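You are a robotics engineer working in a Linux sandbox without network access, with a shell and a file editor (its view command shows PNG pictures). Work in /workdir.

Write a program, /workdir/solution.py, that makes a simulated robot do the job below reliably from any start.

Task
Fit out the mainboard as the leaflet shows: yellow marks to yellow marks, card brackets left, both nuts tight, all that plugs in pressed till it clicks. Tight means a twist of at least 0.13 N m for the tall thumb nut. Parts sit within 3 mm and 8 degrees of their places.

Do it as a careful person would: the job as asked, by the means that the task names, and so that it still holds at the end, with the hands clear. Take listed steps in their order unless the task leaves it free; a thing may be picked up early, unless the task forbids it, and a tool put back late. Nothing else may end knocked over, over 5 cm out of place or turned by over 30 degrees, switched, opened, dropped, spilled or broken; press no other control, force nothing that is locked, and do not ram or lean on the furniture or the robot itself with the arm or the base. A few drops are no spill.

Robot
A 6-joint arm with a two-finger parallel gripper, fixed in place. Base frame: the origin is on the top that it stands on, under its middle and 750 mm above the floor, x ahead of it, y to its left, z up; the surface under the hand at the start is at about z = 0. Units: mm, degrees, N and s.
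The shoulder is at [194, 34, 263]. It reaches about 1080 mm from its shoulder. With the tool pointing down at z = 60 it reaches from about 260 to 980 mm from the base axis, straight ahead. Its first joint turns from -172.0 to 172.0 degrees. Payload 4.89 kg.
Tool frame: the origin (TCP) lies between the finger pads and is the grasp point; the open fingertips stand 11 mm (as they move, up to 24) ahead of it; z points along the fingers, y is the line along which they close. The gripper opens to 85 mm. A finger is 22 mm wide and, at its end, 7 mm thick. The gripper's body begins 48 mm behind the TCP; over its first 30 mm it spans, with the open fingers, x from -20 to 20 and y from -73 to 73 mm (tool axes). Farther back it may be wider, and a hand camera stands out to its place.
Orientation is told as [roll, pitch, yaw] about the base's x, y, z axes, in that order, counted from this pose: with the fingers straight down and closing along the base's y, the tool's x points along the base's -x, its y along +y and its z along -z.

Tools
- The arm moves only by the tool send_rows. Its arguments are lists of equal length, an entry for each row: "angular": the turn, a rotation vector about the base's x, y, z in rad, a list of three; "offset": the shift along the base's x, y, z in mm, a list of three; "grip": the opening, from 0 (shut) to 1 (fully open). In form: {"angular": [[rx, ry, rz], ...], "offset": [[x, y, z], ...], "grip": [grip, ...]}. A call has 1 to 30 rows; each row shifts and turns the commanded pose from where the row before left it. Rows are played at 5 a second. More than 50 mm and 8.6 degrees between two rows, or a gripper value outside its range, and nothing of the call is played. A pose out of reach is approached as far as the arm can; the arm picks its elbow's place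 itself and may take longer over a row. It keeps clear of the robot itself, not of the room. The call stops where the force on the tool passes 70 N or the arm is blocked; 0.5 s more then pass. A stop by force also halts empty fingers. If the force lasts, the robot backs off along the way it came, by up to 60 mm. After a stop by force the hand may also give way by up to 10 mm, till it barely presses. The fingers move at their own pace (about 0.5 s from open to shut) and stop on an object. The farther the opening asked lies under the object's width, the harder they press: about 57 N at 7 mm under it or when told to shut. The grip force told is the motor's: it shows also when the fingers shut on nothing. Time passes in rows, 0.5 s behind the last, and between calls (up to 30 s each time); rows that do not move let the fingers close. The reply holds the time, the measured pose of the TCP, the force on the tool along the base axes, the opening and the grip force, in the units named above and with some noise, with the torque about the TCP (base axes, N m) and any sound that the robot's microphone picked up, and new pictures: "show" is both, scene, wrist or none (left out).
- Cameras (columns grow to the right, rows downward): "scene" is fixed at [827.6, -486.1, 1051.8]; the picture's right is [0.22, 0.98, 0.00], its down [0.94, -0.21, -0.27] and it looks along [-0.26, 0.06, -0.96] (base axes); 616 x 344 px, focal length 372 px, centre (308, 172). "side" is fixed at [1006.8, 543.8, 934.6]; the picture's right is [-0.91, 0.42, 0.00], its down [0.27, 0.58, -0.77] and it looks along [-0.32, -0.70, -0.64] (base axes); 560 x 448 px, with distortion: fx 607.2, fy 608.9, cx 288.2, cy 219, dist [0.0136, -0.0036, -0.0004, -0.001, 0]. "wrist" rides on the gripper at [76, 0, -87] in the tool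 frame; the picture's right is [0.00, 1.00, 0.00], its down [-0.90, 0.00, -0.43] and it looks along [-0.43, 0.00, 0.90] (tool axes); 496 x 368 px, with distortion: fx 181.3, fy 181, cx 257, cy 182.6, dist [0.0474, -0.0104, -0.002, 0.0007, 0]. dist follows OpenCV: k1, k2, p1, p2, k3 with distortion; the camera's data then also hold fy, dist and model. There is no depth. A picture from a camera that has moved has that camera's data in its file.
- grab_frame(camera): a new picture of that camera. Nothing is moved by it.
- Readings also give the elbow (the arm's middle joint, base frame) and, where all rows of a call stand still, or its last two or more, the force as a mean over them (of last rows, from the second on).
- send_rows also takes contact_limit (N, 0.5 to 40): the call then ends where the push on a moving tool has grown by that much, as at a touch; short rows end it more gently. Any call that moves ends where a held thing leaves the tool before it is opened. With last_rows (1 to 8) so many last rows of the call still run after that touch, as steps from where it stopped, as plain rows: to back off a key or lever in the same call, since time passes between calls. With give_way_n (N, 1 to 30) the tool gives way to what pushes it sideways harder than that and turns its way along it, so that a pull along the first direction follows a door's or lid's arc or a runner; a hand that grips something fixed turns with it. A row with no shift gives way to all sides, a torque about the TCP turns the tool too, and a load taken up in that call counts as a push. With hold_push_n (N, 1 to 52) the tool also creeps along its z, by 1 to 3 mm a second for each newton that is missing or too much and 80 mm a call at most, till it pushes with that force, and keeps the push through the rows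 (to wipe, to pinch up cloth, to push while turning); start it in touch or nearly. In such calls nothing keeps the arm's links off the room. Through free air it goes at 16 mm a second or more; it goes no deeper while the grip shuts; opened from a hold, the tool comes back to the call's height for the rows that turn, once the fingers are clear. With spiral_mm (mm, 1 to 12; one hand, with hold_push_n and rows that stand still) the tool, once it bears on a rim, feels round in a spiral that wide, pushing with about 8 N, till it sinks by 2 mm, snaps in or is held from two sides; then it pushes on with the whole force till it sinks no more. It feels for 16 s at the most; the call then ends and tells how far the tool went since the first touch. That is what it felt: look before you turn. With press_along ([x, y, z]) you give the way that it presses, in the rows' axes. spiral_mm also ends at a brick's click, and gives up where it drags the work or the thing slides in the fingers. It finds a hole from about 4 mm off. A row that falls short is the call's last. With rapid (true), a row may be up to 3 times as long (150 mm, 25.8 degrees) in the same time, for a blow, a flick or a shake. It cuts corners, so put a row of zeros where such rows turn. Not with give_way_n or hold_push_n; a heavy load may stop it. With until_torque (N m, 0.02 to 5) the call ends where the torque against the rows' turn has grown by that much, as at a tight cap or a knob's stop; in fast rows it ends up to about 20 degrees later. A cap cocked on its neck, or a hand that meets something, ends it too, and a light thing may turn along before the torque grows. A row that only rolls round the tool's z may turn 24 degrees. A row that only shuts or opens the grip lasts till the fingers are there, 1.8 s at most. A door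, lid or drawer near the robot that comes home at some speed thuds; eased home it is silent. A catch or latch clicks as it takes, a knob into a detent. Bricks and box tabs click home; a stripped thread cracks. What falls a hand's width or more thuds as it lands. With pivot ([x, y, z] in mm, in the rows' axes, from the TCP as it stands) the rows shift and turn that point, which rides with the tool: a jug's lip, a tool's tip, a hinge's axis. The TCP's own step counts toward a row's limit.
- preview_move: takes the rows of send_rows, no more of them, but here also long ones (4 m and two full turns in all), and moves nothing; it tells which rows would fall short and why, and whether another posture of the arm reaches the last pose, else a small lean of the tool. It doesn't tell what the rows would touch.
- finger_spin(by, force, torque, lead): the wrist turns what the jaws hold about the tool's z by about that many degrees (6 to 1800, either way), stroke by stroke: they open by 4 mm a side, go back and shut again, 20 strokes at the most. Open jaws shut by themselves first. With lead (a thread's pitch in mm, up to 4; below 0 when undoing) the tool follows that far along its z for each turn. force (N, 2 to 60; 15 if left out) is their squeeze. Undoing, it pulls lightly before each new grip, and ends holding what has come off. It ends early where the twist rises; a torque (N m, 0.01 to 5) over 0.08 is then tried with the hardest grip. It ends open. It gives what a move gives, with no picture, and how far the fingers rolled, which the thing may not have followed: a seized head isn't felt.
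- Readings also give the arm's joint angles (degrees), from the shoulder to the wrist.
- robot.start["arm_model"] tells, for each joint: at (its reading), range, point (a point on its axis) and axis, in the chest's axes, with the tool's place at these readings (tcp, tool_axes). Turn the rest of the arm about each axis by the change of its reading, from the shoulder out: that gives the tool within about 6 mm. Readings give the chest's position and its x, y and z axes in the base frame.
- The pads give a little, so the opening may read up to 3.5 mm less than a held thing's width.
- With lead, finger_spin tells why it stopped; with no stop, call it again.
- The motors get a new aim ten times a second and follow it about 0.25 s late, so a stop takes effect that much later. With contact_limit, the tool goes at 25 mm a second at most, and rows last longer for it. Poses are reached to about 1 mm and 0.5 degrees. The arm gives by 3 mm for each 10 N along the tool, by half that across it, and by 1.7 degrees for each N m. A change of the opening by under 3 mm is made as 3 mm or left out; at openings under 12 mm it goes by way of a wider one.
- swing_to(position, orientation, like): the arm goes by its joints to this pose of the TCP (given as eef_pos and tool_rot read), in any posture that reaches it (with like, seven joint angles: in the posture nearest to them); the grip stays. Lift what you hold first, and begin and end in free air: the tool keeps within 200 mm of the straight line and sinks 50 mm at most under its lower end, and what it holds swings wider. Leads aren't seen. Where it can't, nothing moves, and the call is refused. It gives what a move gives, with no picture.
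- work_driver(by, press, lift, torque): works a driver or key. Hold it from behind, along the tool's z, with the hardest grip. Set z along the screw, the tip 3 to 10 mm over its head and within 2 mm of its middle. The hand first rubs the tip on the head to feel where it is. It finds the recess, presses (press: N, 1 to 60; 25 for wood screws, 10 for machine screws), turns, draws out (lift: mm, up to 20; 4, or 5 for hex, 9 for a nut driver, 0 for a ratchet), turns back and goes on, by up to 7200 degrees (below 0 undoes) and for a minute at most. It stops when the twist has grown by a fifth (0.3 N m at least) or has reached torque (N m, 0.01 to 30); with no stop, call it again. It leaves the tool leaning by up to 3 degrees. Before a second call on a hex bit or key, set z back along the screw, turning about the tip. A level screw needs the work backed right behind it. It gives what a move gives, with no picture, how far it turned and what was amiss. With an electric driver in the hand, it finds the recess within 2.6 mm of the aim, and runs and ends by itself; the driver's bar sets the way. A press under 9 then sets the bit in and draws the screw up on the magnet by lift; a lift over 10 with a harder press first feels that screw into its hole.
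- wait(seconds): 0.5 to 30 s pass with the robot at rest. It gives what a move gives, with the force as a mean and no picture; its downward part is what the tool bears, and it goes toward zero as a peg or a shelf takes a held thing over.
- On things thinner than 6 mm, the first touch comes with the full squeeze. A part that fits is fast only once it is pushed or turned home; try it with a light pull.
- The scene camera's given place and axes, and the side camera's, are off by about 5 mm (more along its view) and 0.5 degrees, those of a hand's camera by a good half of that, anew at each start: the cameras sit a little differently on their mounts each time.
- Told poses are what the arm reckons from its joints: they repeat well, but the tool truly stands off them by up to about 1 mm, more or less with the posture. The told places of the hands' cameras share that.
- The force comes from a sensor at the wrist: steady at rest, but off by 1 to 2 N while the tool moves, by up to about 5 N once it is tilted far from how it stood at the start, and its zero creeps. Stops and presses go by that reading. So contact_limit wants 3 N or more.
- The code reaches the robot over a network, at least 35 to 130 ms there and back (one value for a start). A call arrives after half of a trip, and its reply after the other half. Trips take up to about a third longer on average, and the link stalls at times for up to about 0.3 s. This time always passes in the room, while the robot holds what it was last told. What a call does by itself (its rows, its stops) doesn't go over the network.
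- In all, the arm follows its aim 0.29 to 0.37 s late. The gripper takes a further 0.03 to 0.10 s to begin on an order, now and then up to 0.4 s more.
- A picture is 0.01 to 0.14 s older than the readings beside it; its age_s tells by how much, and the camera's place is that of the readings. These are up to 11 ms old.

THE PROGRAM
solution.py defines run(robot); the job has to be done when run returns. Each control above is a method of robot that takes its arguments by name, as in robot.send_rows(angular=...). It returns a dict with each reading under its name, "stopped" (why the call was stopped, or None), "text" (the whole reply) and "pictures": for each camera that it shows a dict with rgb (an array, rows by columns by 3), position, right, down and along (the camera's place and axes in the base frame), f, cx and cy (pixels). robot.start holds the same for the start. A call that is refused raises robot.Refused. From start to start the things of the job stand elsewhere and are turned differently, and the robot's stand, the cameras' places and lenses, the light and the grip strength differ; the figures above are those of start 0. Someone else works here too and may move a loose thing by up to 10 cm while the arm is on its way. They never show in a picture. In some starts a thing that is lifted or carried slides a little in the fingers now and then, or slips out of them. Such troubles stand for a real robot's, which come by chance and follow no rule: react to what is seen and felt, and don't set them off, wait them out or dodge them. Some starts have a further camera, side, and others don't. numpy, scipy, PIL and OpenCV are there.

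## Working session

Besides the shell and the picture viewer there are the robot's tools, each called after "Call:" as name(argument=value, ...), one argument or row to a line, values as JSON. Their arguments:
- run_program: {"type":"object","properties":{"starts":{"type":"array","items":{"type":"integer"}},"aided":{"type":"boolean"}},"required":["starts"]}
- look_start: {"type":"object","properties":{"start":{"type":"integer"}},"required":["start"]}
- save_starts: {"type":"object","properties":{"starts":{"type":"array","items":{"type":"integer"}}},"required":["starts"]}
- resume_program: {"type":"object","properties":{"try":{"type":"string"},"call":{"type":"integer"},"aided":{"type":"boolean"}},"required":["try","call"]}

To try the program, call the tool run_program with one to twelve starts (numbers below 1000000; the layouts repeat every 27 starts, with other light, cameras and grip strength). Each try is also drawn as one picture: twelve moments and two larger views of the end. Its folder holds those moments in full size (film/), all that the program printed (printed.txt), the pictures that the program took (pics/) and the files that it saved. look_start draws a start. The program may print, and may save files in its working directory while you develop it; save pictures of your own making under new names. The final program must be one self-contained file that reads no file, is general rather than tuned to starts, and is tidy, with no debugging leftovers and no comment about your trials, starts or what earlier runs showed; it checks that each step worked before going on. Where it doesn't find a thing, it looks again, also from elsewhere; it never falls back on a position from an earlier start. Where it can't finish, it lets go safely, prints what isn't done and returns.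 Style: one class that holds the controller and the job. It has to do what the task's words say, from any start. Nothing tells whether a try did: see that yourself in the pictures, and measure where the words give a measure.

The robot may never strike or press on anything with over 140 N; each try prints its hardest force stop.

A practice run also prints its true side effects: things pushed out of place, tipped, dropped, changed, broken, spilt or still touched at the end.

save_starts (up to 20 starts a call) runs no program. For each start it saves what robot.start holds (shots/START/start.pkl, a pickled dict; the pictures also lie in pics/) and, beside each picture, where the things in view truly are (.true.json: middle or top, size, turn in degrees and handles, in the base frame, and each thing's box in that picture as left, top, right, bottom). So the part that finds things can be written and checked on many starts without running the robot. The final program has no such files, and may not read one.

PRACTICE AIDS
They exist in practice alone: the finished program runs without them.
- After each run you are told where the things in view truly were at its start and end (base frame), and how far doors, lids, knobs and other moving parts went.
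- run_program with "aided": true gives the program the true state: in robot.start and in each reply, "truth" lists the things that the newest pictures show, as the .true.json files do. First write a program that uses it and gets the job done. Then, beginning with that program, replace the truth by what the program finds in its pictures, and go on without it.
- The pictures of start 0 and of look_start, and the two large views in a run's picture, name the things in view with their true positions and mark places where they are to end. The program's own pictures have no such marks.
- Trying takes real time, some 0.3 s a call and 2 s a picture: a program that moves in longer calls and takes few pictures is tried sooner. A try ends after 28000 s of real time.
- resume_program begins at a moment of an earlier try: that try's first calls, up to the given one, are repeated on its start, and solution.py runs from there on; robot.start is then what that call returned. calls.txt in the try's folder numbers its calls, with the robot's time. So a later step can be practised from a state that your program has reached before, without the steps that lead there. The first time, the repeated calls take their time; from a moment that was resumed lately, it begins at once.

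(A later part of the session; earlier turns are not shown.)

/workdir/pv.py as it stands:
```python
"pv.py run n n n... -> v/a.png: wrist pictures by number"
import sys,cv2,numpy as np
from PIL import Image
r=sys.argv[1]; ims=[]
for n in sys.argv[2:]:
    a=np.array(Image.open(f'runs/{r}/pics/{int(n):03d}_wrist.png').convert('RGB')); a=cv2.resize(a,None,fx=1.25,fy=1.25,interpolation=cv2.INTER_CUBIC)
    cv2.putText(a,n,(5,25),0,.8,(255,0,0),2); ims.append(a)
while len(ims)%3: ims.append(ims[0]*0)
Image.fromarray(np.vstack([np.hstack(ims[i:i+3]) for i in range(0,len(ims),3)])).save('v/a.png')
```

View /workdir/v/out.png

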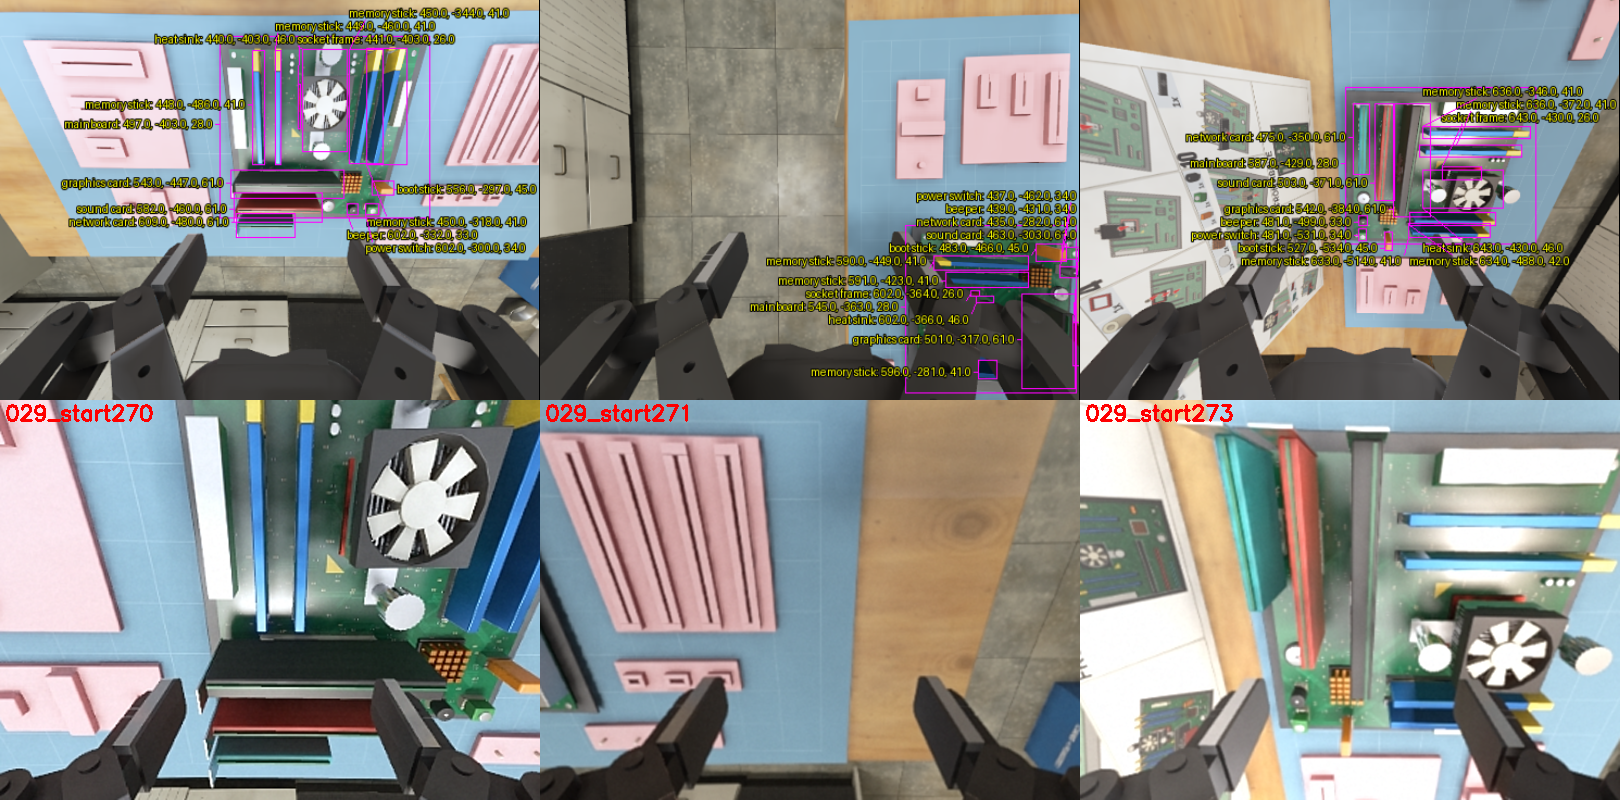

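View /workdir/v/out2.png

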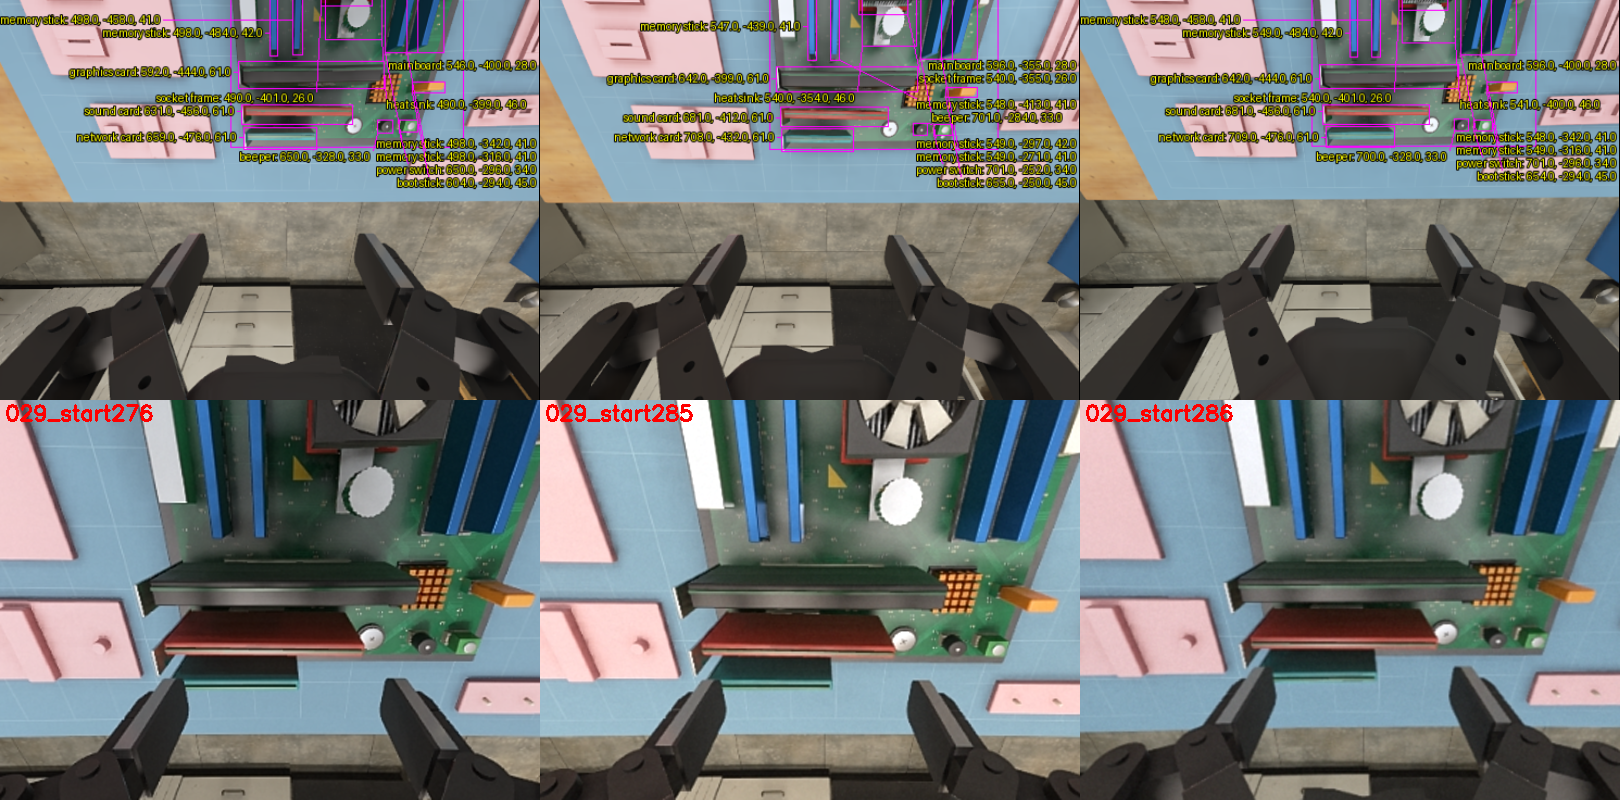

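View /workdir/v/out3.png

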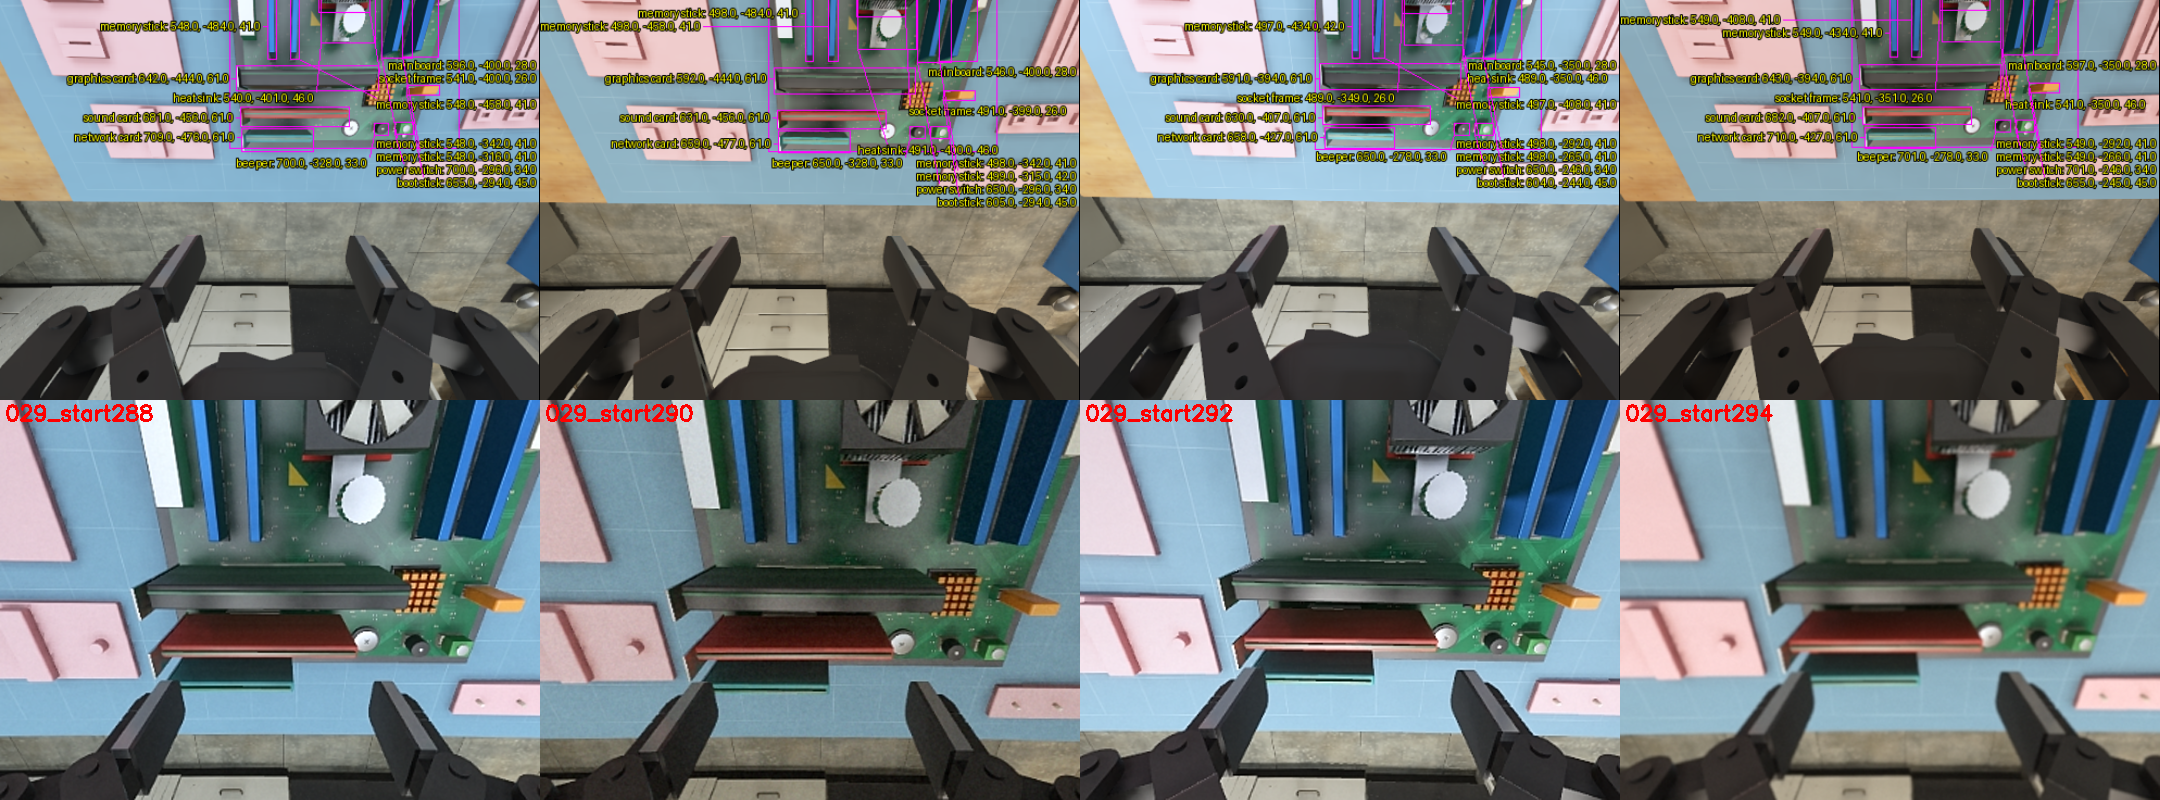

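```bash
cd /workdir; for r in runs/023* runs/024* runs/029*; do echo $r $(stat -c %y $r/calls.txt | cut -c6-19) $(stat -c %y $r/solution.py | cut -c6-19) $(tail -1 $r/calls.txt) $(ls $r/pics | grep -c png); done; ls runs/029_start271/pics | grep wrist.png | tail -120 | tr '\n' ' '; echo; ls runs/029_start270/pics | grep wrist.png | tail -150 | tr '\n' ' '; cat runs/029_start270/pics/$(ls runs/029_start270/pics | grep wrist.json | tail -1); cat off.py | head -60
```

```text
runs/023_start218 01-01 00:00:00 12-30 18:15:33 448 1435.8 s send_rows 169
runs/023_start235 01-01 00:00:00 12-30 18:15:33 410 1316.2 s send_rows 149
runs/023_start237 01-01 00:00:00 12-30 18:15:33 422 1334.9 s send_rows 152
runs/023_start239 01-01 00:00:00 12-30 18:15:32 444 1380.5 s send_rows 159
runs/024_start220 01-01 00:00:00 12-30 20:36:01 467 1544.7 s send_rows 173
runs/024_start223 01-01 00:00:00 12-30 20:36:34 506 1884.7 s send_rows 208
runs/024_start224 01-01 00:00:00 12-30 20:36:01 403 1389.8 s send_rows 152
runs/024_start225 01-01 00:00:00 12-30 20:36:33 479 1486.2 s send_rows 171
runs/024_start226 01-01 00:00:00 12-30 20:36:33 575 2025.1 s send_rows 205
runs/024_start240 01-01 00:00:00 12-30 20:36:01 513 1634.3 s send_rows 181
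runs/024_start241 01-01 00:00:00 12-30 20:36:00 460 1540.2 s send_rows 165
runs/024_start242 01-01 00:00:00 12-30 20:36:35 426 1429.4 s send_rows 155
runs/029_start270 01-01 00:00:00 12-31 00:24:00 626 2334.0 s send_rows 291
runs/029_start271 01-01 00:00:00 12-31 00:24:20 1164 4391.1 s send_rows 774
runs/029_start273 01-01 00:00:00 12-31 00:23:59 462 1811.5 s send_rows 169
runs/029_start275 12-31 00:23:41 32
runs/029_start276 01-01 00:00:00 12-31 00:23:41 497 1836.3 s send_rows 191
runs/029_start282 01-01 00:00:00 12-31 00:24:00 24 68.3 s send_rows 23
runs/029_start285 01-01 00:00:00 12-31 00:24:00 445 1789.3 s send_rows 174
runs/029_start286 01-01 00:00:00 12-31 00:24:20 446 1758.8 s send_rows 174
runs/029_start288 01-01 00:00:00 12-31 00:24:18 505 2028.7 s send_rows 215
runs/029_start290 01-01 00:00:00 12-31 00:23:41 508 2040.6 s send_rows 226
runs/029_start292 01-01 00:00:00 12-31 00:23:41 527 2177.5 s send_rows 212
runs/029_start294 01-01 00:00:00 12-31 00:24:20 550 1937.3 s send_rows 209
872_wrist.png 873_wrist.png 874_wrist.png 875_wrist.png 876_wrist.png 877_wrist.png 878_wrist.png 879_wrist.png 880_wrist.png 881_wrist.png 882_wrist.png 883_wrist.png 885_wrist.png 886_wrist.png 887_wrist.png 888_wrist.png 889_wrist.png 890_wrist.png 891_wrist.png 892_wrist.png 893_wrist.png 894_wrist.png 895_wrist.png 896_wrist.png 898_wrist.png 899_wrist.png 900_wrist.png 901_wrist.png 902_wrist.png 903_wrist.png 904_wrist.png 905_wrist.png 906_wrist.png 907_wrist.png 908_wrist.png 910_wrist.png 911_wrist.png 912_wrist.png 913_wrist.png 914_wrist.png 915_wrist.png 916_wrist.png 917_wrist.png 918_wrist.png 919_wrist.png 920_wrist.png 921_wrist.png 922_wrist.png 923_wrist.png 924_wrist.png 925_wrist.png 926_wrist.png 927_wrist.png 928_wrist.png 929_wrist.png 930_wrist.png 931_wrist.png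 932_wrist.png 934_wrist.png 935_wrist.png 936_wrist.png 937_wrist.png 938_wrist.png 939_wrist.png 940_wrist.png 941_wrist.png 942_wrist.png 943_wrist.png 944_wrist.png 945_wrist.png 947_wrist.png 948_wrist.png 949_wrist.png 950_wrist.png 951_wrist.png 952_wrist.png 953_wrist.png 954_wrist.png 955_wrist.png 956_wrist.png 957_wrist.png 959_wrist.png 960_wrist.png 961_wrist.png 962_wrist.png 963_wrist.png 964_wrist.png 965_wrist.png 966_wrist.png 967_wrist.png 968_wrist.png 969_wrist.png 970_wrist.png 971_wrist.png 972_wrist.png 973_wrist.png 974_wrist.png 975_wrist.png 976_wrist.png 977_wrist.png 978_wrist.png 979_wrist.png 980_wrist.png 981_wrist.png 983_wrist.png 984_wrist.png 985_wrist.png 986_wrist.png 987_wrist.png 988_wrist.png 989_wrist.png 990_wrist.png 991_wrist.png 992_wrist.png 993_wrist.png 994_wrist.png 995_wrist.png 996_wrist.png 998_wrist.png 999_wrist.png 
417_wrist.png 418_wrist.png 419_wrist.png 420_wrist.png 421_wrist.png 425_wrist.png 430_wrist.png 431_wrist.png 433_wrist.png 434_wrist.png 438_wrist.png 449_wrist.png 450_wrist.png 451_wrist.png 455_wrist.png 460_wrist.png 461_wrist.png 463_wrist.png 464_wrist.png 468_wrist.png 473_wrist.png 474_wrist.png 475_wrist.png 476_wrist.png 480_wrist.png 489_wrist.png 491_wrist.png 492_wrist.png 496_wrist.png 510_wrist.png 511_wrist.png 512_wrist.png 516_wrist.png 537_wrist.png 538_wrist.png 539_wrist.png 543_wrist.png 558_wrist.png 559_wrist.png 560_wrist.png 561_wrist.png 562_wrist.png 563_wrist.png 564_wrist.png 565_wrist.png 566_wrist.png 568_wrist.png 569_wrist.png 570_wrist.png 571_wrist.png 572_wrist.png 573_wrist.png 574_wrist.png 575_wrist.png 576_wrist.png 577_wrist.png 578_wrist.png 579_wrist.png 580_wrist.png 581_wrist.png 582_wrist.png 583_wrist.png 584_wrist.png 585_wrist.png 586_wrist.png 587_wrist.png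 588_wrist.png 589_wrist.png 590_wrist.png 591_wrist.png 592_wrist.png 593_wrist.png 594_wrist.png 595_wrist.png 596_wrist.png 597_wrist.png 598_wrist.png 599_wrist.png 600_wrist.png 601_wrist.png 604_wrist.png 606_wrist.png 607_wrist.png 608_wrist.png 609_wrist.png 610_wrist.png 611_wrist.png 612_wrist.png 614_wrist.png 615_wrist.png 616_wrist.png 617_wrist.png 618_wrist.png 619_wrist.png 620_wrist.png 621_wrist.png 622_wrist.png 623_wrist.png 624_wrist.png 625_wrist.png 627_wrist.png 628_wrist.png 629_wrist.png 630_wrist.png 631_wrist.png 632_wrist.png 633_wrist.png 634_wrist.png 635_wrist.png 636_wrist.png 637_wrist.png 638_wrist.png 639_wrist.png 640_wrist.png 641_wrist.png 642_wrist.png 643_wrist.png 644_wrist.png 645_wrist.png 647_wrist.png 648_wrist.png 649_wrist.png 650_wrist.png 651_wrist.png 652_wrist.png 653_wrist.png 654_wrist.png 655_wrist.png 656_wrist.png 657_wrist.png 658_wrist.png 660_wrist.png 661_wrist.png 662_wrist.png 663_wrist.png 664_wrist.png 665_wrist.png 666_wrist.png 667_wrist.png 668_wrist.png 669_wrist.png 670_wrist.png 671_wrist.png 672_wrist.png 673_wrist.png 674_wrist.png 675_wrist.png 676_wrist.png 677_wrist.png 678_wrist.png {"position": [436.5, -458.1, 262.3], "right": [0.0075, 1.0, -0.0006], "down": [0.9042, -0.0066, 0.427], "along": [0.427, -0.0038, -0.9043], "f": 181.3, "cx": 257.0, "cy": 182.6, "fy": 181.0, "dist": [0.0474, -0.0104, -0.002, 0.0007, 0], "model": "radial", "age_s": 0.084}from dev import *
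import os
START=load('009_start0')[1]['start']
def state(d,call=None):
    fs=sorted(glob.glob(f'/workdir/runs/{d}/states/*.pkl'),key=lambda f:int(os.path.basename(f)[:-4]))
    f=fs[-1] if call is None else [f for f in fs if int(os.path.basename(f)[:-4])>=call][0]
    s=pickle.load(open(f,'rb')); K={k.name:k for k in LEAFLET_ORDER}; j=MainboardJob(Record(start=START,Refused=RuntimeError))
    j.parts=[Record(kind=K[p['name']],model=K[p['name']].model,**{k:v for k,v in p.items() if k!='name'}) for p in s.pop('_parts')]; j.board.pose=s.pop('_board'); s.pop('_held')
    j.__dict__.update(s); j.furnish(j.mat); j.tool=j.aim; return j
def part(j,name): return [p for p in j.parts if name in p.kind.name and p.seat is None][0]stat: cannot statx 'runs/029_start275/calls.txt': No such file or directory
tail: cannot open 'runs/029_start275/calls.txt' for reading: No such file or directory
```

```bash
cd /workdir; export OMP_NUM_THREADS=1; python pv.py 029_start270 558 559 560 561 562 563 564 565 566; cp v/a.png v/a270.png; ls runs/029_start271/pics | grep wrist.png | sort -n | awk -F_ '{printf "%s ", $1}' | cut -c400-1100; echo; grep -n "^FAN" -A12 src/b_models.py | head -60; grep -n "def skirts_found" -A25 src/*.py; grep -n "def search" -A45 src/c_finding.py; grep -n "TOLERANCE\|^SURE\|^ATTEMPTS\|^SURVEY_OFF" src/*.py
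```

```text
 257 258 262 273 274 275 279 289 290 291 295 307 308 309 313 326 327 328 332 345 346 347 351 361 370 380 390 409 410 411 412 413 414 415 416 417 418 420 425 430 431 432 434 439 445 446 447 450 455 464 465 466 470 475 476 477 478 483 488 489 490 491 495 503 504 505 510 515 516 517 518 522 531 532 533 537 551 552 553 557 575 576 577 582 601 602 603 604 605 606 607 608 609 610 611 612 613 614 615 616 617 618 619 620 621 622 623 624 625 627 628 629 630 631 632 633 634 635 636 637 638 639 640 641 642 643 644 645 646 647 648 649 650 651 652 655 656 657 658 659 660 661 662 663 664 665 666 667 668 669 670 671 672 673 674 675 676 677 679 680 681 682 683 684 685 686 689 690 691 692 693 694 695 696 697 

130:FAN = kind(
131-    "fan",
132-    shape([box(60, 60, 5.8, 20, tint="dark"), rod(21, 5.75, 20.05, tint="white", edges="none")]
133-          + [box(2, 44, 0, 5.8, 29.2 * side) for side in PAIR],
134-          [outline(True, (0, 0), (27.8,), z) for z in (5.7, 20.1)]),
135-    ways=2, pinches=[("x", 60, 0, 0, 13), ("y", 60, 0, 0, 13)], reach=7,
136-    seats=[(0, SOCKET_Y, 33.3)], mouth=5.8, inside=3.8, homes=[(50, -185, 0, 0)], stiff=True)
137-STICK = kind(
138-    "memory stick",
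139-    shape([box(1.4, 52.2, 0, 7, y=-40.4, tint="yellow"), box(1.4, 76.2, 0, 7, y=28.4, tint="yellow"),
140-           box(6.8, 113, 7, 35.5, y=-10, tint="blue"), box(6.8, 20, 7, 35.5, y=56.5, tint="yellow")]),
141-    ways=1, pinches=[("x", 6.8, 0, y, 22) for y in (0, 30, -30, 52, -52)]
142-    + [("z", 35.5, 0, y, 17.75) for y in (10, 30, -35, 50, -50)], reach=20,
src/c_finding.py:320:def skirts_found(views, pose):
src/c_finding.py-321-    """Of the poses in which the fan's frame looks the same, the one that has its skirts right.
src/c_finding.py-322-
src/c_finding.py-323-    One of the seven white blades points to a skirt. Skirts that stand up show dark beside the frame.
src/c_finding.py-324-    """
src/c_finding.py-325-    frame, _, skirt, _ = FAN.model.solids
src/c_finding.py-326-    points = np.stack(np.meshgrid((-29.2, 29.2), np.arange(-30, 31), np.arange(-5, 5.8, 0.5)), -1).reshape(-1, 3)
src/c_finding.py-327-    outside = np.maximum(np.abs(points[:, 1]) - skirt.half[1], -points[:, 2])
src/c_finding.py-328-
src/c_finding.py-329-    def blades(pose):
src/c_finding.py-330-        total = 0.0
src/c_finding.py-331-        for view in views:
src/c_finding.py-332-            facing = unit(carry(inverse(pose), view.pose[:3, 3]) - frame.middle)[2]
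src/c_finding.py-333-            ring = outline(True, (0, 0), (20,), frame.middle[2] + 3.7 * np.sign(facing))[:, :3]
src/c_finding.py-334-            shades = sample(view.image, project(view, carry(pose, ring))).mean(-1)
src/c_finding.py-335-            total += abs(facing) * shades @ np.cos(7 * np.arctan2(ring[:, 1], ring[:, 0]))
src/c_finding.py-336-        return total
src/c_finding.py-337-
src/c_finding.py-338-    def skirts(pose):
src/c_finding.py-339-        total, count = 0.0, 100
src/c_finding.py-340-        for view in views:
src/c_finding.py-341-            rays = points - carry(inverse(pose), view.pose[:3, 3])
src/c_finding.py-342-            enter, leave = crossing(False, frame.half + 0.8, points - frame.middle, rays)
src/c_finding.py-343-            beside = (enter > leave) & in_sight(view, carry(pose, points))
src/c_finding.py-344-            shades = np.log(sample(view.image, project(view, carry(pose, points))).max(-1) + 10)
src/c_finding.py-345-            on, off = shades[beside & (outside < -1)], shades[beside & (outside > 2)]
229:def search(views, model, poses, shifts, doubt, others=(), keep=4, climbing=False):
230-    """The best fit among the poses, each tried with all the shifts and the best few refined."""
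231-    others = in_the_way(views, others, carry(poses[0], model.middle), model.radius + length(shifts).max())
232-    trials = [best_shift(views, model, pose, shifts, others) for pose in poses]
233-    fits = []
234-    for trial in sorted(trials, key=lambda trial: -trial.score)[:keep]:
235-        pose = climb(views, model, trial.pose, others) if climbing else trial.pose
236-        fit = fit_edges(views, model, pose, doubt, (3, 2, 1.5), others)
237-        fit.edges, fit.colours = np.ravel(likeness(views, model, fit.pose, others=others))
238-        fit.merit = min((fit.score + fit.edges + fit.colours / 2) / 2, 0.15 + 1.2 * fit.colours)
239-        fit.rank = fit.merit + 0.08 * np.log(fit.seen + 1)
240-        fits.append(fit)
241-    return max(fits, key=lambda fit: fit.rank)
242-
243-
244-def fit_in_hand(view, model, pose, pivot, slack, others=()):
245-    """Where a held part is: as it was gripped, unless the picture shows that it slid or swung.
246-
247-    It slides downward between the pads and swings about the pivot; slack tells how far it may also
248-    have crept in other directions. All that shows in the edges that run across the picture.
249-    """
250-    view, axes = Record(**vars(view) | dict(stress=0.85)), view.tool[:3, :3]
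251-    closing = axes[:, 1]
252-    down = unit(closing * closing[2] - UP)
253-    drops, drifts = (grid.ravel() for grid in np.meshgrid(
254-        np.arange(-4, 14.1, 0.5), np.arange(-6, 7) * slack / 2))
255-    shifts = np.outer(drops, down) + np.outer(drifts, np.cross(closing, down))
256-    costs = (0.003 * drops + 0.001 * np.maximum(drops - 5, 0) ** 2
257-             + 0.01 * (np.maximum(-drops, 0) + np.abs(drifts)) / slack)
258-    trials = []
259-    for angle in range(-18, 19, 2):
260-        swung = nudged(pose, np.r_[0, 0, 0, angle * closing], pivot)
261-        scores = likeness([view], model, swung, shifts, others)[0] - costs
262-        cost = costs[scores.argmax()] + 0.003 * abs(angle) / slack
263-        trials.append((scores.max() + costs[scores.argmax()] - cost, 2.2 * cost + 0.1,
264-                       shift(*shifts[scores.argmax()]) @ swung))
265-    doubt = np.kron(np.eye(2), axes) * [slack, 0.3, slack, 0.3, 2 * slack, 0.5]
266-    fits = []
267-    for _, cost, start in [(0, 0, pose)] + sorted(trials, key=lambda trial: -trial[0])[:3]:
268-        fit = fit_edges([view], model, start, doubt, (2, 1.5), others)
269-        fit.rank = fit.score + likeness([view], model, fit.pose, others=others)[0][0] - cost
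270-        fits.append(fit)
271-    return max(fits, key=lambda fit: fit.rank)
272-
273-
274-def lying_poses(kind, askew=False):
src/c_finding.py:27:SURE = 0.45
src/e_motion.py:11:TOLERANCE = (3.0, 8.0)
src/e_motion.py:13:ATTEMPTS = 25
src/e_motion.py:14:SURVEY_OFFSETS = (0, 45, -45)
src/g_handling.py:510:            if self.sits(part, part.seat, *TOLERANCE):
```

View /workdir/v/a270.png

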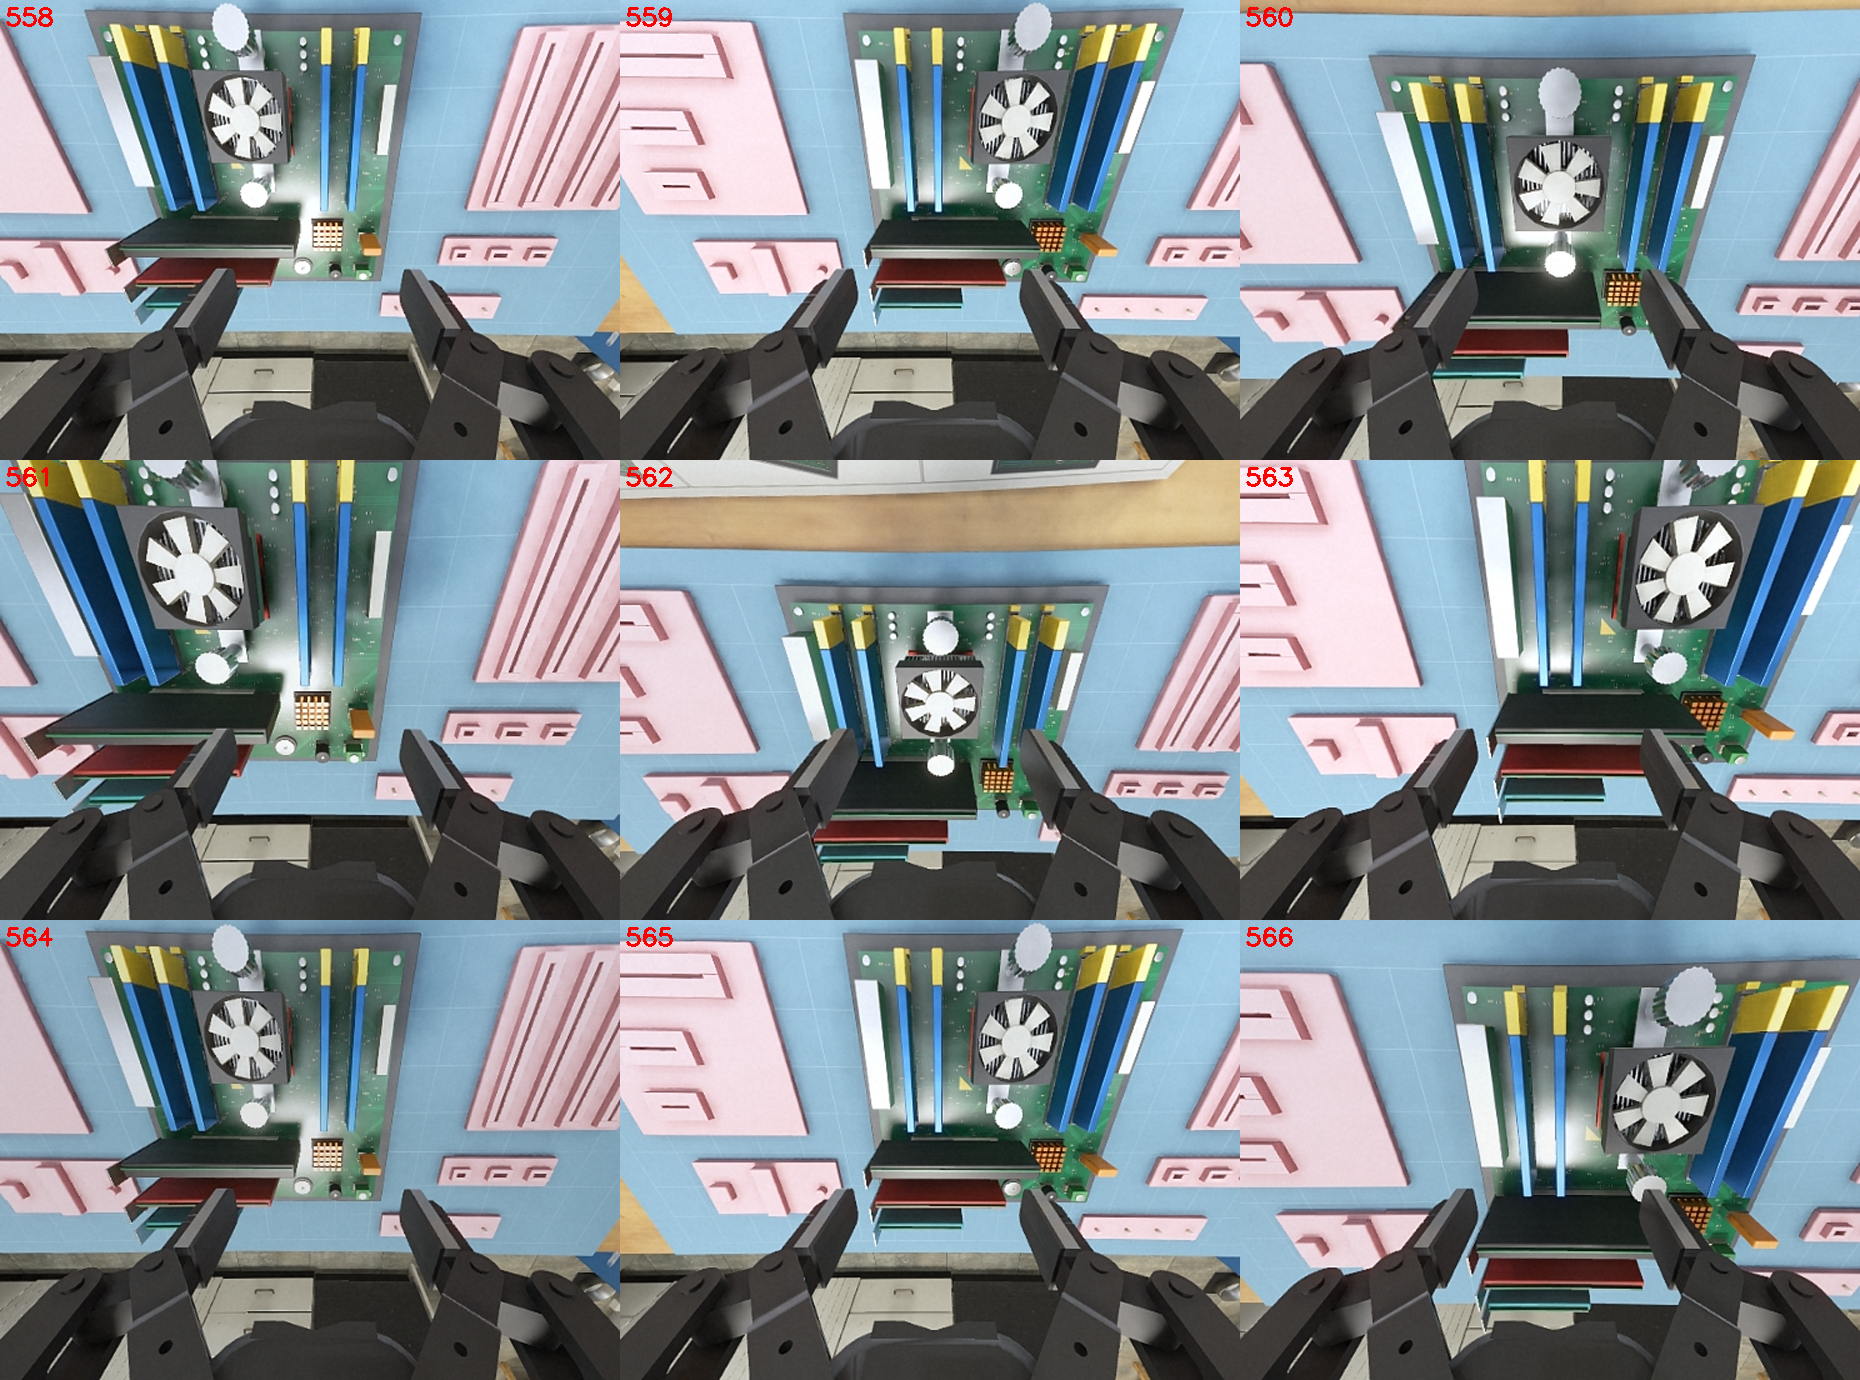

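```bash
cd /workdir; cat dev.py | head -60; grep -n "def make_view" -A22 src/*.py; grep -n "def is_at" -A14 src/*.py; grep -n "def likeness" -A40 src/c_finding.py; grep -n "def calibrate" -A45 src/c_finding.py; ls runs/029_start270
```

```text
"offline helpers on top of src/"
import glob, pickle, sys, time
exec(compile(''.join(open(f).read() for f in sorted(glob.glob('/workdir/src/*.py'))),'/workdir/solution.py','exec'))
mkview=make_view
def overlay(view,items,t=None,half=None,size=480,gamma=.8,others=()):
    if t is None: m,P=items[0]; t=carry(P,m.middle); half=half or m.radius*1.15+3
    t=np.array(t,float)
    uv=project(view,t); d=(t-view.pose[:3,3])@view.pose[:3,2]; s=size/(2*half*view.focal[0]/d)
    M=np.array([[s,0,size/2-s*uv[0]],[0,s,size/2-s*uv[1]]])
    im=cv2.warpAffine(view.image,M,(size,size),flags=cv2.INTER_CUBIC); im=(255*(np.clip(im,0,255)/255)**gamma).astype(np.uint8)
    for k,(m,P) in enumerate(items):
        e=visible_edges(view,m,P,others)
        for q in project(view,carry(P,e[:,:3])):
            q=(q-uv)*s+size/2
            if np.abs(q).max()<5000: cv2.circle(im,(int(q[0]*8),int(q[1]*8)),10 if size>300 else 6,[(255,0,255),(255,0,0),(0,255,255)][k%3],-1,cv2.LINE_AA,3)
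    return im
def grid(ims,n,name):
    ims=list(ims)
    while len(ims)%n: ims.append(ims[0]*0)
    cv2.imwrite(name,np.vstack([np.hstack(ims[i:i+n]) for i in range(0,len(ims),n)])[...,::-1])
def label(im,t,y=16):
    im=np.ascontiguousarray(im); cv2.putText(im,str(t),(4,y),0,.5,(0,0,0),3); cv2.putText(im,str(t),(4,y),0,.5,(255,255,0),1); return im
def desc(T): 
    return f"{np.round(T[:3,3],2)} yaw {heading(T[:3,0]):.1f} lean {lean(T):.1f}"
def load(d):
    o=pickle.load(open(f'/workdir/runs/{d}/views.pkl','rb')); V=[]
    for n,v in enumerate(o['views']):
        r=Record(**v); r.image=cv2.imdecode(r.image,1).astype(np.float32); r.blockers=[Record(model=hand(round(r.width)),pose=r.tool)]; r.number=n; r.cache={}; r.stress=0.; V.append(r)
    globals()['FITS']=o.get('fits'); return V,o['extra']
u8=lambda v:np.clip(v.image,0,255).astype(np.uint8)
SURVEYS=['008_start1','008_start3','008_start10']+[f'009_start{s}' for s in (0,5,12,13,17,20,25,31,34,14)]
T=lambda m,p:Record(model=m,pose=p)

def ortho(v,P,x0,x1,y0,y1,z,res=.25,tick=10):
    g=np.stack(np.meshgrid(np.arange(x0,x1,res),np.arange(y1,y0,-res),[float(z)]),-1)[:,:,0]
    im=np.clip(sample(v.image,project(v,carry(P,g)),cv2.INTER_CUBIC),0,255); im=np.ascontiguousarray((255*(im/255)**.8).astype(np.uint8))
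    for x in np.arange(np.ceil(x0/tick)*tick,x1,tick):
        c=int((x-x0)/res); cv2.line(im,(c,0),(c,6),(255,0,255)); cv2.putText(im,f'{x:.0f}',(c-10,18),0,.33,(255,0,255))
    for y in np.arange(np.ceil(y0/tick)*tick,y1,tick):
        c=int((y1-y)/res); cv2.line(im,(0,c),(6,c),(255,0,255)); cv2.putText(im,f'{y:.0f}',(8,c+4),0,.33,(255,0,255))
    return im
src/a_geometry.py:243:def make_view(picture, gain=1.0):
src/a_geometry.py-244-    pose = shift(*picture["position"])
src/a_geometry.py-245-    axes = np.transpose([picture["right"], picture["down"], picture["along"]])
src/a_geometry.py-246-    pose[:3, :3] = Rotation.from_matrix(axes).as_matrix()
src/a_geometry.py-247-    return Record(pose=pose, focal=np.array([picture["f"], picture.get("fy", picture["f"])]),
src/a_geometry.py-248-                  centre=np.array([picture["cx"], picture["cy"]]) - 0.5,
src/a_geometry.py-249-                  distortion=np.array(picture.get("dist", np.zeros(5)), float),
src/a_geometry.py-250-                  image=(picture["rgb"] * gain).astype(np.float32), blockers=[], cache={}, stress=0.0)
src/a_geometry.py-251-
src/a_geometry.py-252-
src/a_geometry.py-253-def project(view, points):
src/a_geometry.py-254-    """Pixel (column, row) of each point; far outside the picture if it can't be seen."""
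src/a_geometry.py-255-    local = (np.asarray(points, float) - view.pose[:3, 3]) @ view.pose[:3, :3]
src/a_geometry.py-256-    depth = np.maximum(local[..., 2], 1e-3)
src/a_geometry.py-257-    x, y = np.clip(local[..., 0] / depth, -2, 2), np.clip(local[..., 1] / depth, -2, 2)
src/a_geometry.py-258-    k1, k2, p1, p2, k3 = view.distortion
src/a_geometry.py-259-    r2 = x * x + y * y
src/a_geometry.py-260-    gain = 1 + r2 * (k1 + r2 * (k2 + r2 * k3))
src/a_geometry.py-261-    flat = np.stack([x * gain + 2 * p1 * x * y + p2 * (r2 + 2 * x * x),
src/a_geometry.py-262-                     y * gain + p1 * (r2 + 2 * y * y) + 2 * p2 * x * y], -1)
src/a_geometry.py-263-    return np.where((r2 < 4)[..., None], flat * view.focal + view.centre, -1e4)
src/a_geometry.py-264-
src/a_geometry.py-265-
src/c_finding.py:361:def is_at(kind, pose, goal, way, angle):
src/c_finding.py-362-    """Whether a part is within a distance and an angle of a pose, or of one that looks alike."""
src/c_finding.py-363-    miss = inverse(goal) @ upright(kind, pose)
src/c_finding.py-364-    twist = wrap(heading(miss[:3, 0]), 360 / kind.ways) if kind.ways and not kind.play else 0
src/c_finding.py-365-    return (length(carry(miss, kind.model.middle) - kind.model.middle) < way
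src/c_finding.py-366-            and max(lean(miss), abs(twist)) < angle)
src/c_finding.py-367-
src/c_finding.py-368-
src/c_finding.py-369-def nearest(views, point, count):
src/c_finding.py-370-    """Those of the views that show a point best."""
src/c_finding.py-371-    showing = [view for view in views if in_sight(view, point[None])[0]]
src/c_finding.py-372-    ranked = sorted(showing, key=lambda view: length(view.pose[:3, 3] - point))
src/c_finding.py-373-    return [view for view in ranked[:count] if unit(view.pose[:3, 3] - point)[2] > 0.6]
src/c_finding.py-374-
src/c_finding.py-375-
169:def likeness(views, model, pose, shifts=np.zeros((1, 3)), others=()):
170-    """How well the pictures' edges and their colours bear out the model, for each shift of it."""
171-    def shifted(view, points):
172-        moves = pixel_rates(view, points).reshape(-1, 3) @ shifts.T
173-        pixels = project(view, points)[:, None] + moves.reshape(-1, 2, len(shifts)).swapaxes(1, 2)
174-        return np.clip(pixels, 0, np.subtract(view.image.shape[1::-1], 1))
175-
176-    edge_sum, edge_share = np.zeros(len(shifts)), 10.0
177-    tints = {solid.tint for solid in model.solids} - {None} | {"new"}
178-    inside, around = {tint: [] for tint in tints}, {tint: [] for tint in tints}
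179-    for view in views:
180-        edges = visible_edges(view, model, pose, others)
181-        if len(edges) < 4:
182-            continue
183-        points, _, normals, shares = drawn(view, edges[::len(edges) // 400 + 1], pose)
184-        layers = np.round(np.arctan2(normals[:, 1], normals[:, 0]) / np.pi * DIRECTIONS) % DIRECTIONS
185-        pixels = shifted(view, points)
186-        pixels[..., 1] += layers[:, None] * len(view.image)
187-        edge_sum += shares @ sample(edge_maps(view), pixels)
188-        edge_share += shares.sum()
189-        points, owners = paint(view, model, pose, others)
190-        pixels = shifted(view, points)
191-        for tint in tints if "new" in view.cache else tints - {"new"}:
192-            numbers = [n for n, solid in enumerate(model.solids) if tint in (solid.tint, "new")]
193-            inside[tint].append(sample(tint_map(view, tint), pixels[np.isin(owners, numbers)]))
194-            around[tint].append(sample(tint_map(view, tint), pixels[owners == -1]))
195-    colour_sum, colour_share = np.zeros(len(shifts)), 2.0
196-    for tint in tints:
197-        if inside[tint]:
198-            on, off = np.vstack(inside[tint]), np.vstack(around[tint])
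199-            share = np.sqrt(len(on)) * (2 if tint == "new" else 1)
200-            colour_sum += share * (on.sum(0) / max(len(on), 1) - 0.7 * off.sum(0) / max(len(off), 1))
201-            colour_share += share
202-    return edge_sum / edge_share, colour_sum / colour_share
203-
204-
205-def best_shift(views, model, pose, shifts, others):
206-    edges, colours = likeness(views, model, pose, shifts, others)
207-    scores = edges + colours / 2
208-    return Record(score=scores.max(), pose=shift(*shifts[scores.argmax()]) @ pose)
209-
102:def calibrate(views, board):
103-    """The board's pose and the hand camera's offset from its told place, from views all round.
104-
105-    The board is taken to lie level, at the height given.
106-    """
107-    def moved(values):
108-        return nudged(board, np.r_[values[:2], 0, 0, 0, values[2]]), nudged(np.eye(4), values[3:])
109-
110-    def misses(values):
111-        pose, mount = moved(values)
112-        return np.concatenate(
113-            [np.linalg.solve(fit.spread, difference(
114-                fit.pose @ centring, view.pose @ inverse(view.told @ mount) @ pose @ centring))
115-             for view, fit in zip(views, fits)] + [values[3:] / (4, 4, 4, 0.3, 0.3, 0.3)])
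116-
117-    centring, values = shift(*BOARD.middle), np.zeros(9)
118-    for astray, reach in ((26, (5, 3)), (8, (5, 3)), (0, (3, 2)), (0, (1.5,))):
119-        pose, mount = moved(values)
120-        for view in views:
121-            view.pose = view.told @ mount
122-        starts = [best_shift([view], BOARD, pose, lattice(astray, 1.5), ()).pose for view in views]
123-        fits = [fit_edges([view], BOARD, start, [5, 5, 3, 1, 1, 2], reach) for view, start in zip(views, starts)]
124-        values = optimize.least_squares(misses, values, loss="soft_l1", f_scale=5).x
125-    pose, mount = moved(values)
126-    for view in views:
127-        view.pose = view.told @ mount
128-    return Record(pose=pose, mount=mount, score=min(fit.score for fit in fits))
129-
130-
131-def paint(view, model, pose, others=()):
132-    """Points spread over the model as it shows, each one's solid, and -1 for those just around."""
133-    corners = project(view, carry(pose, model.corners))
134-    size = view.image.shape[1::-1]
135-    low, high = np.clip(corners.min(0), 0, size), np.clip(corners.max(0), 0, size)
136-    if corners.min() < -5000:
137-        low, high = np.zeros(2), np.array(size)
138-    pitch = max(np.sqrt(np.prod(high - low + 2) / (8 * model.radius + 60)), 1.0)
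139-    margin = 3 * pitch
140-    grid = np.stack(np.meshgrid(*(np.arange(a - margin, b + margin, pitch)
141-                                  for a, b in zip(low, high))), -1)
142-    back = inverse(pose)
143-    eye, rays = carry(back, view.pose[:3, 3]), sight(view, grid) @ pose[:3, :3]
144-    depth, owner = np.full(len(rays), np.inf), np.full(len(rays), -2)
145-    for number, solid in enumerate(model.solids):
146-        starts = np.broadcast_to(eye - solid.middle, rays.shape)
147-        enter, leave = crossing(solid.round, solid.half, starts, rays)
calls.txt
film
film.png
pics
printed.txt
solution.py
```

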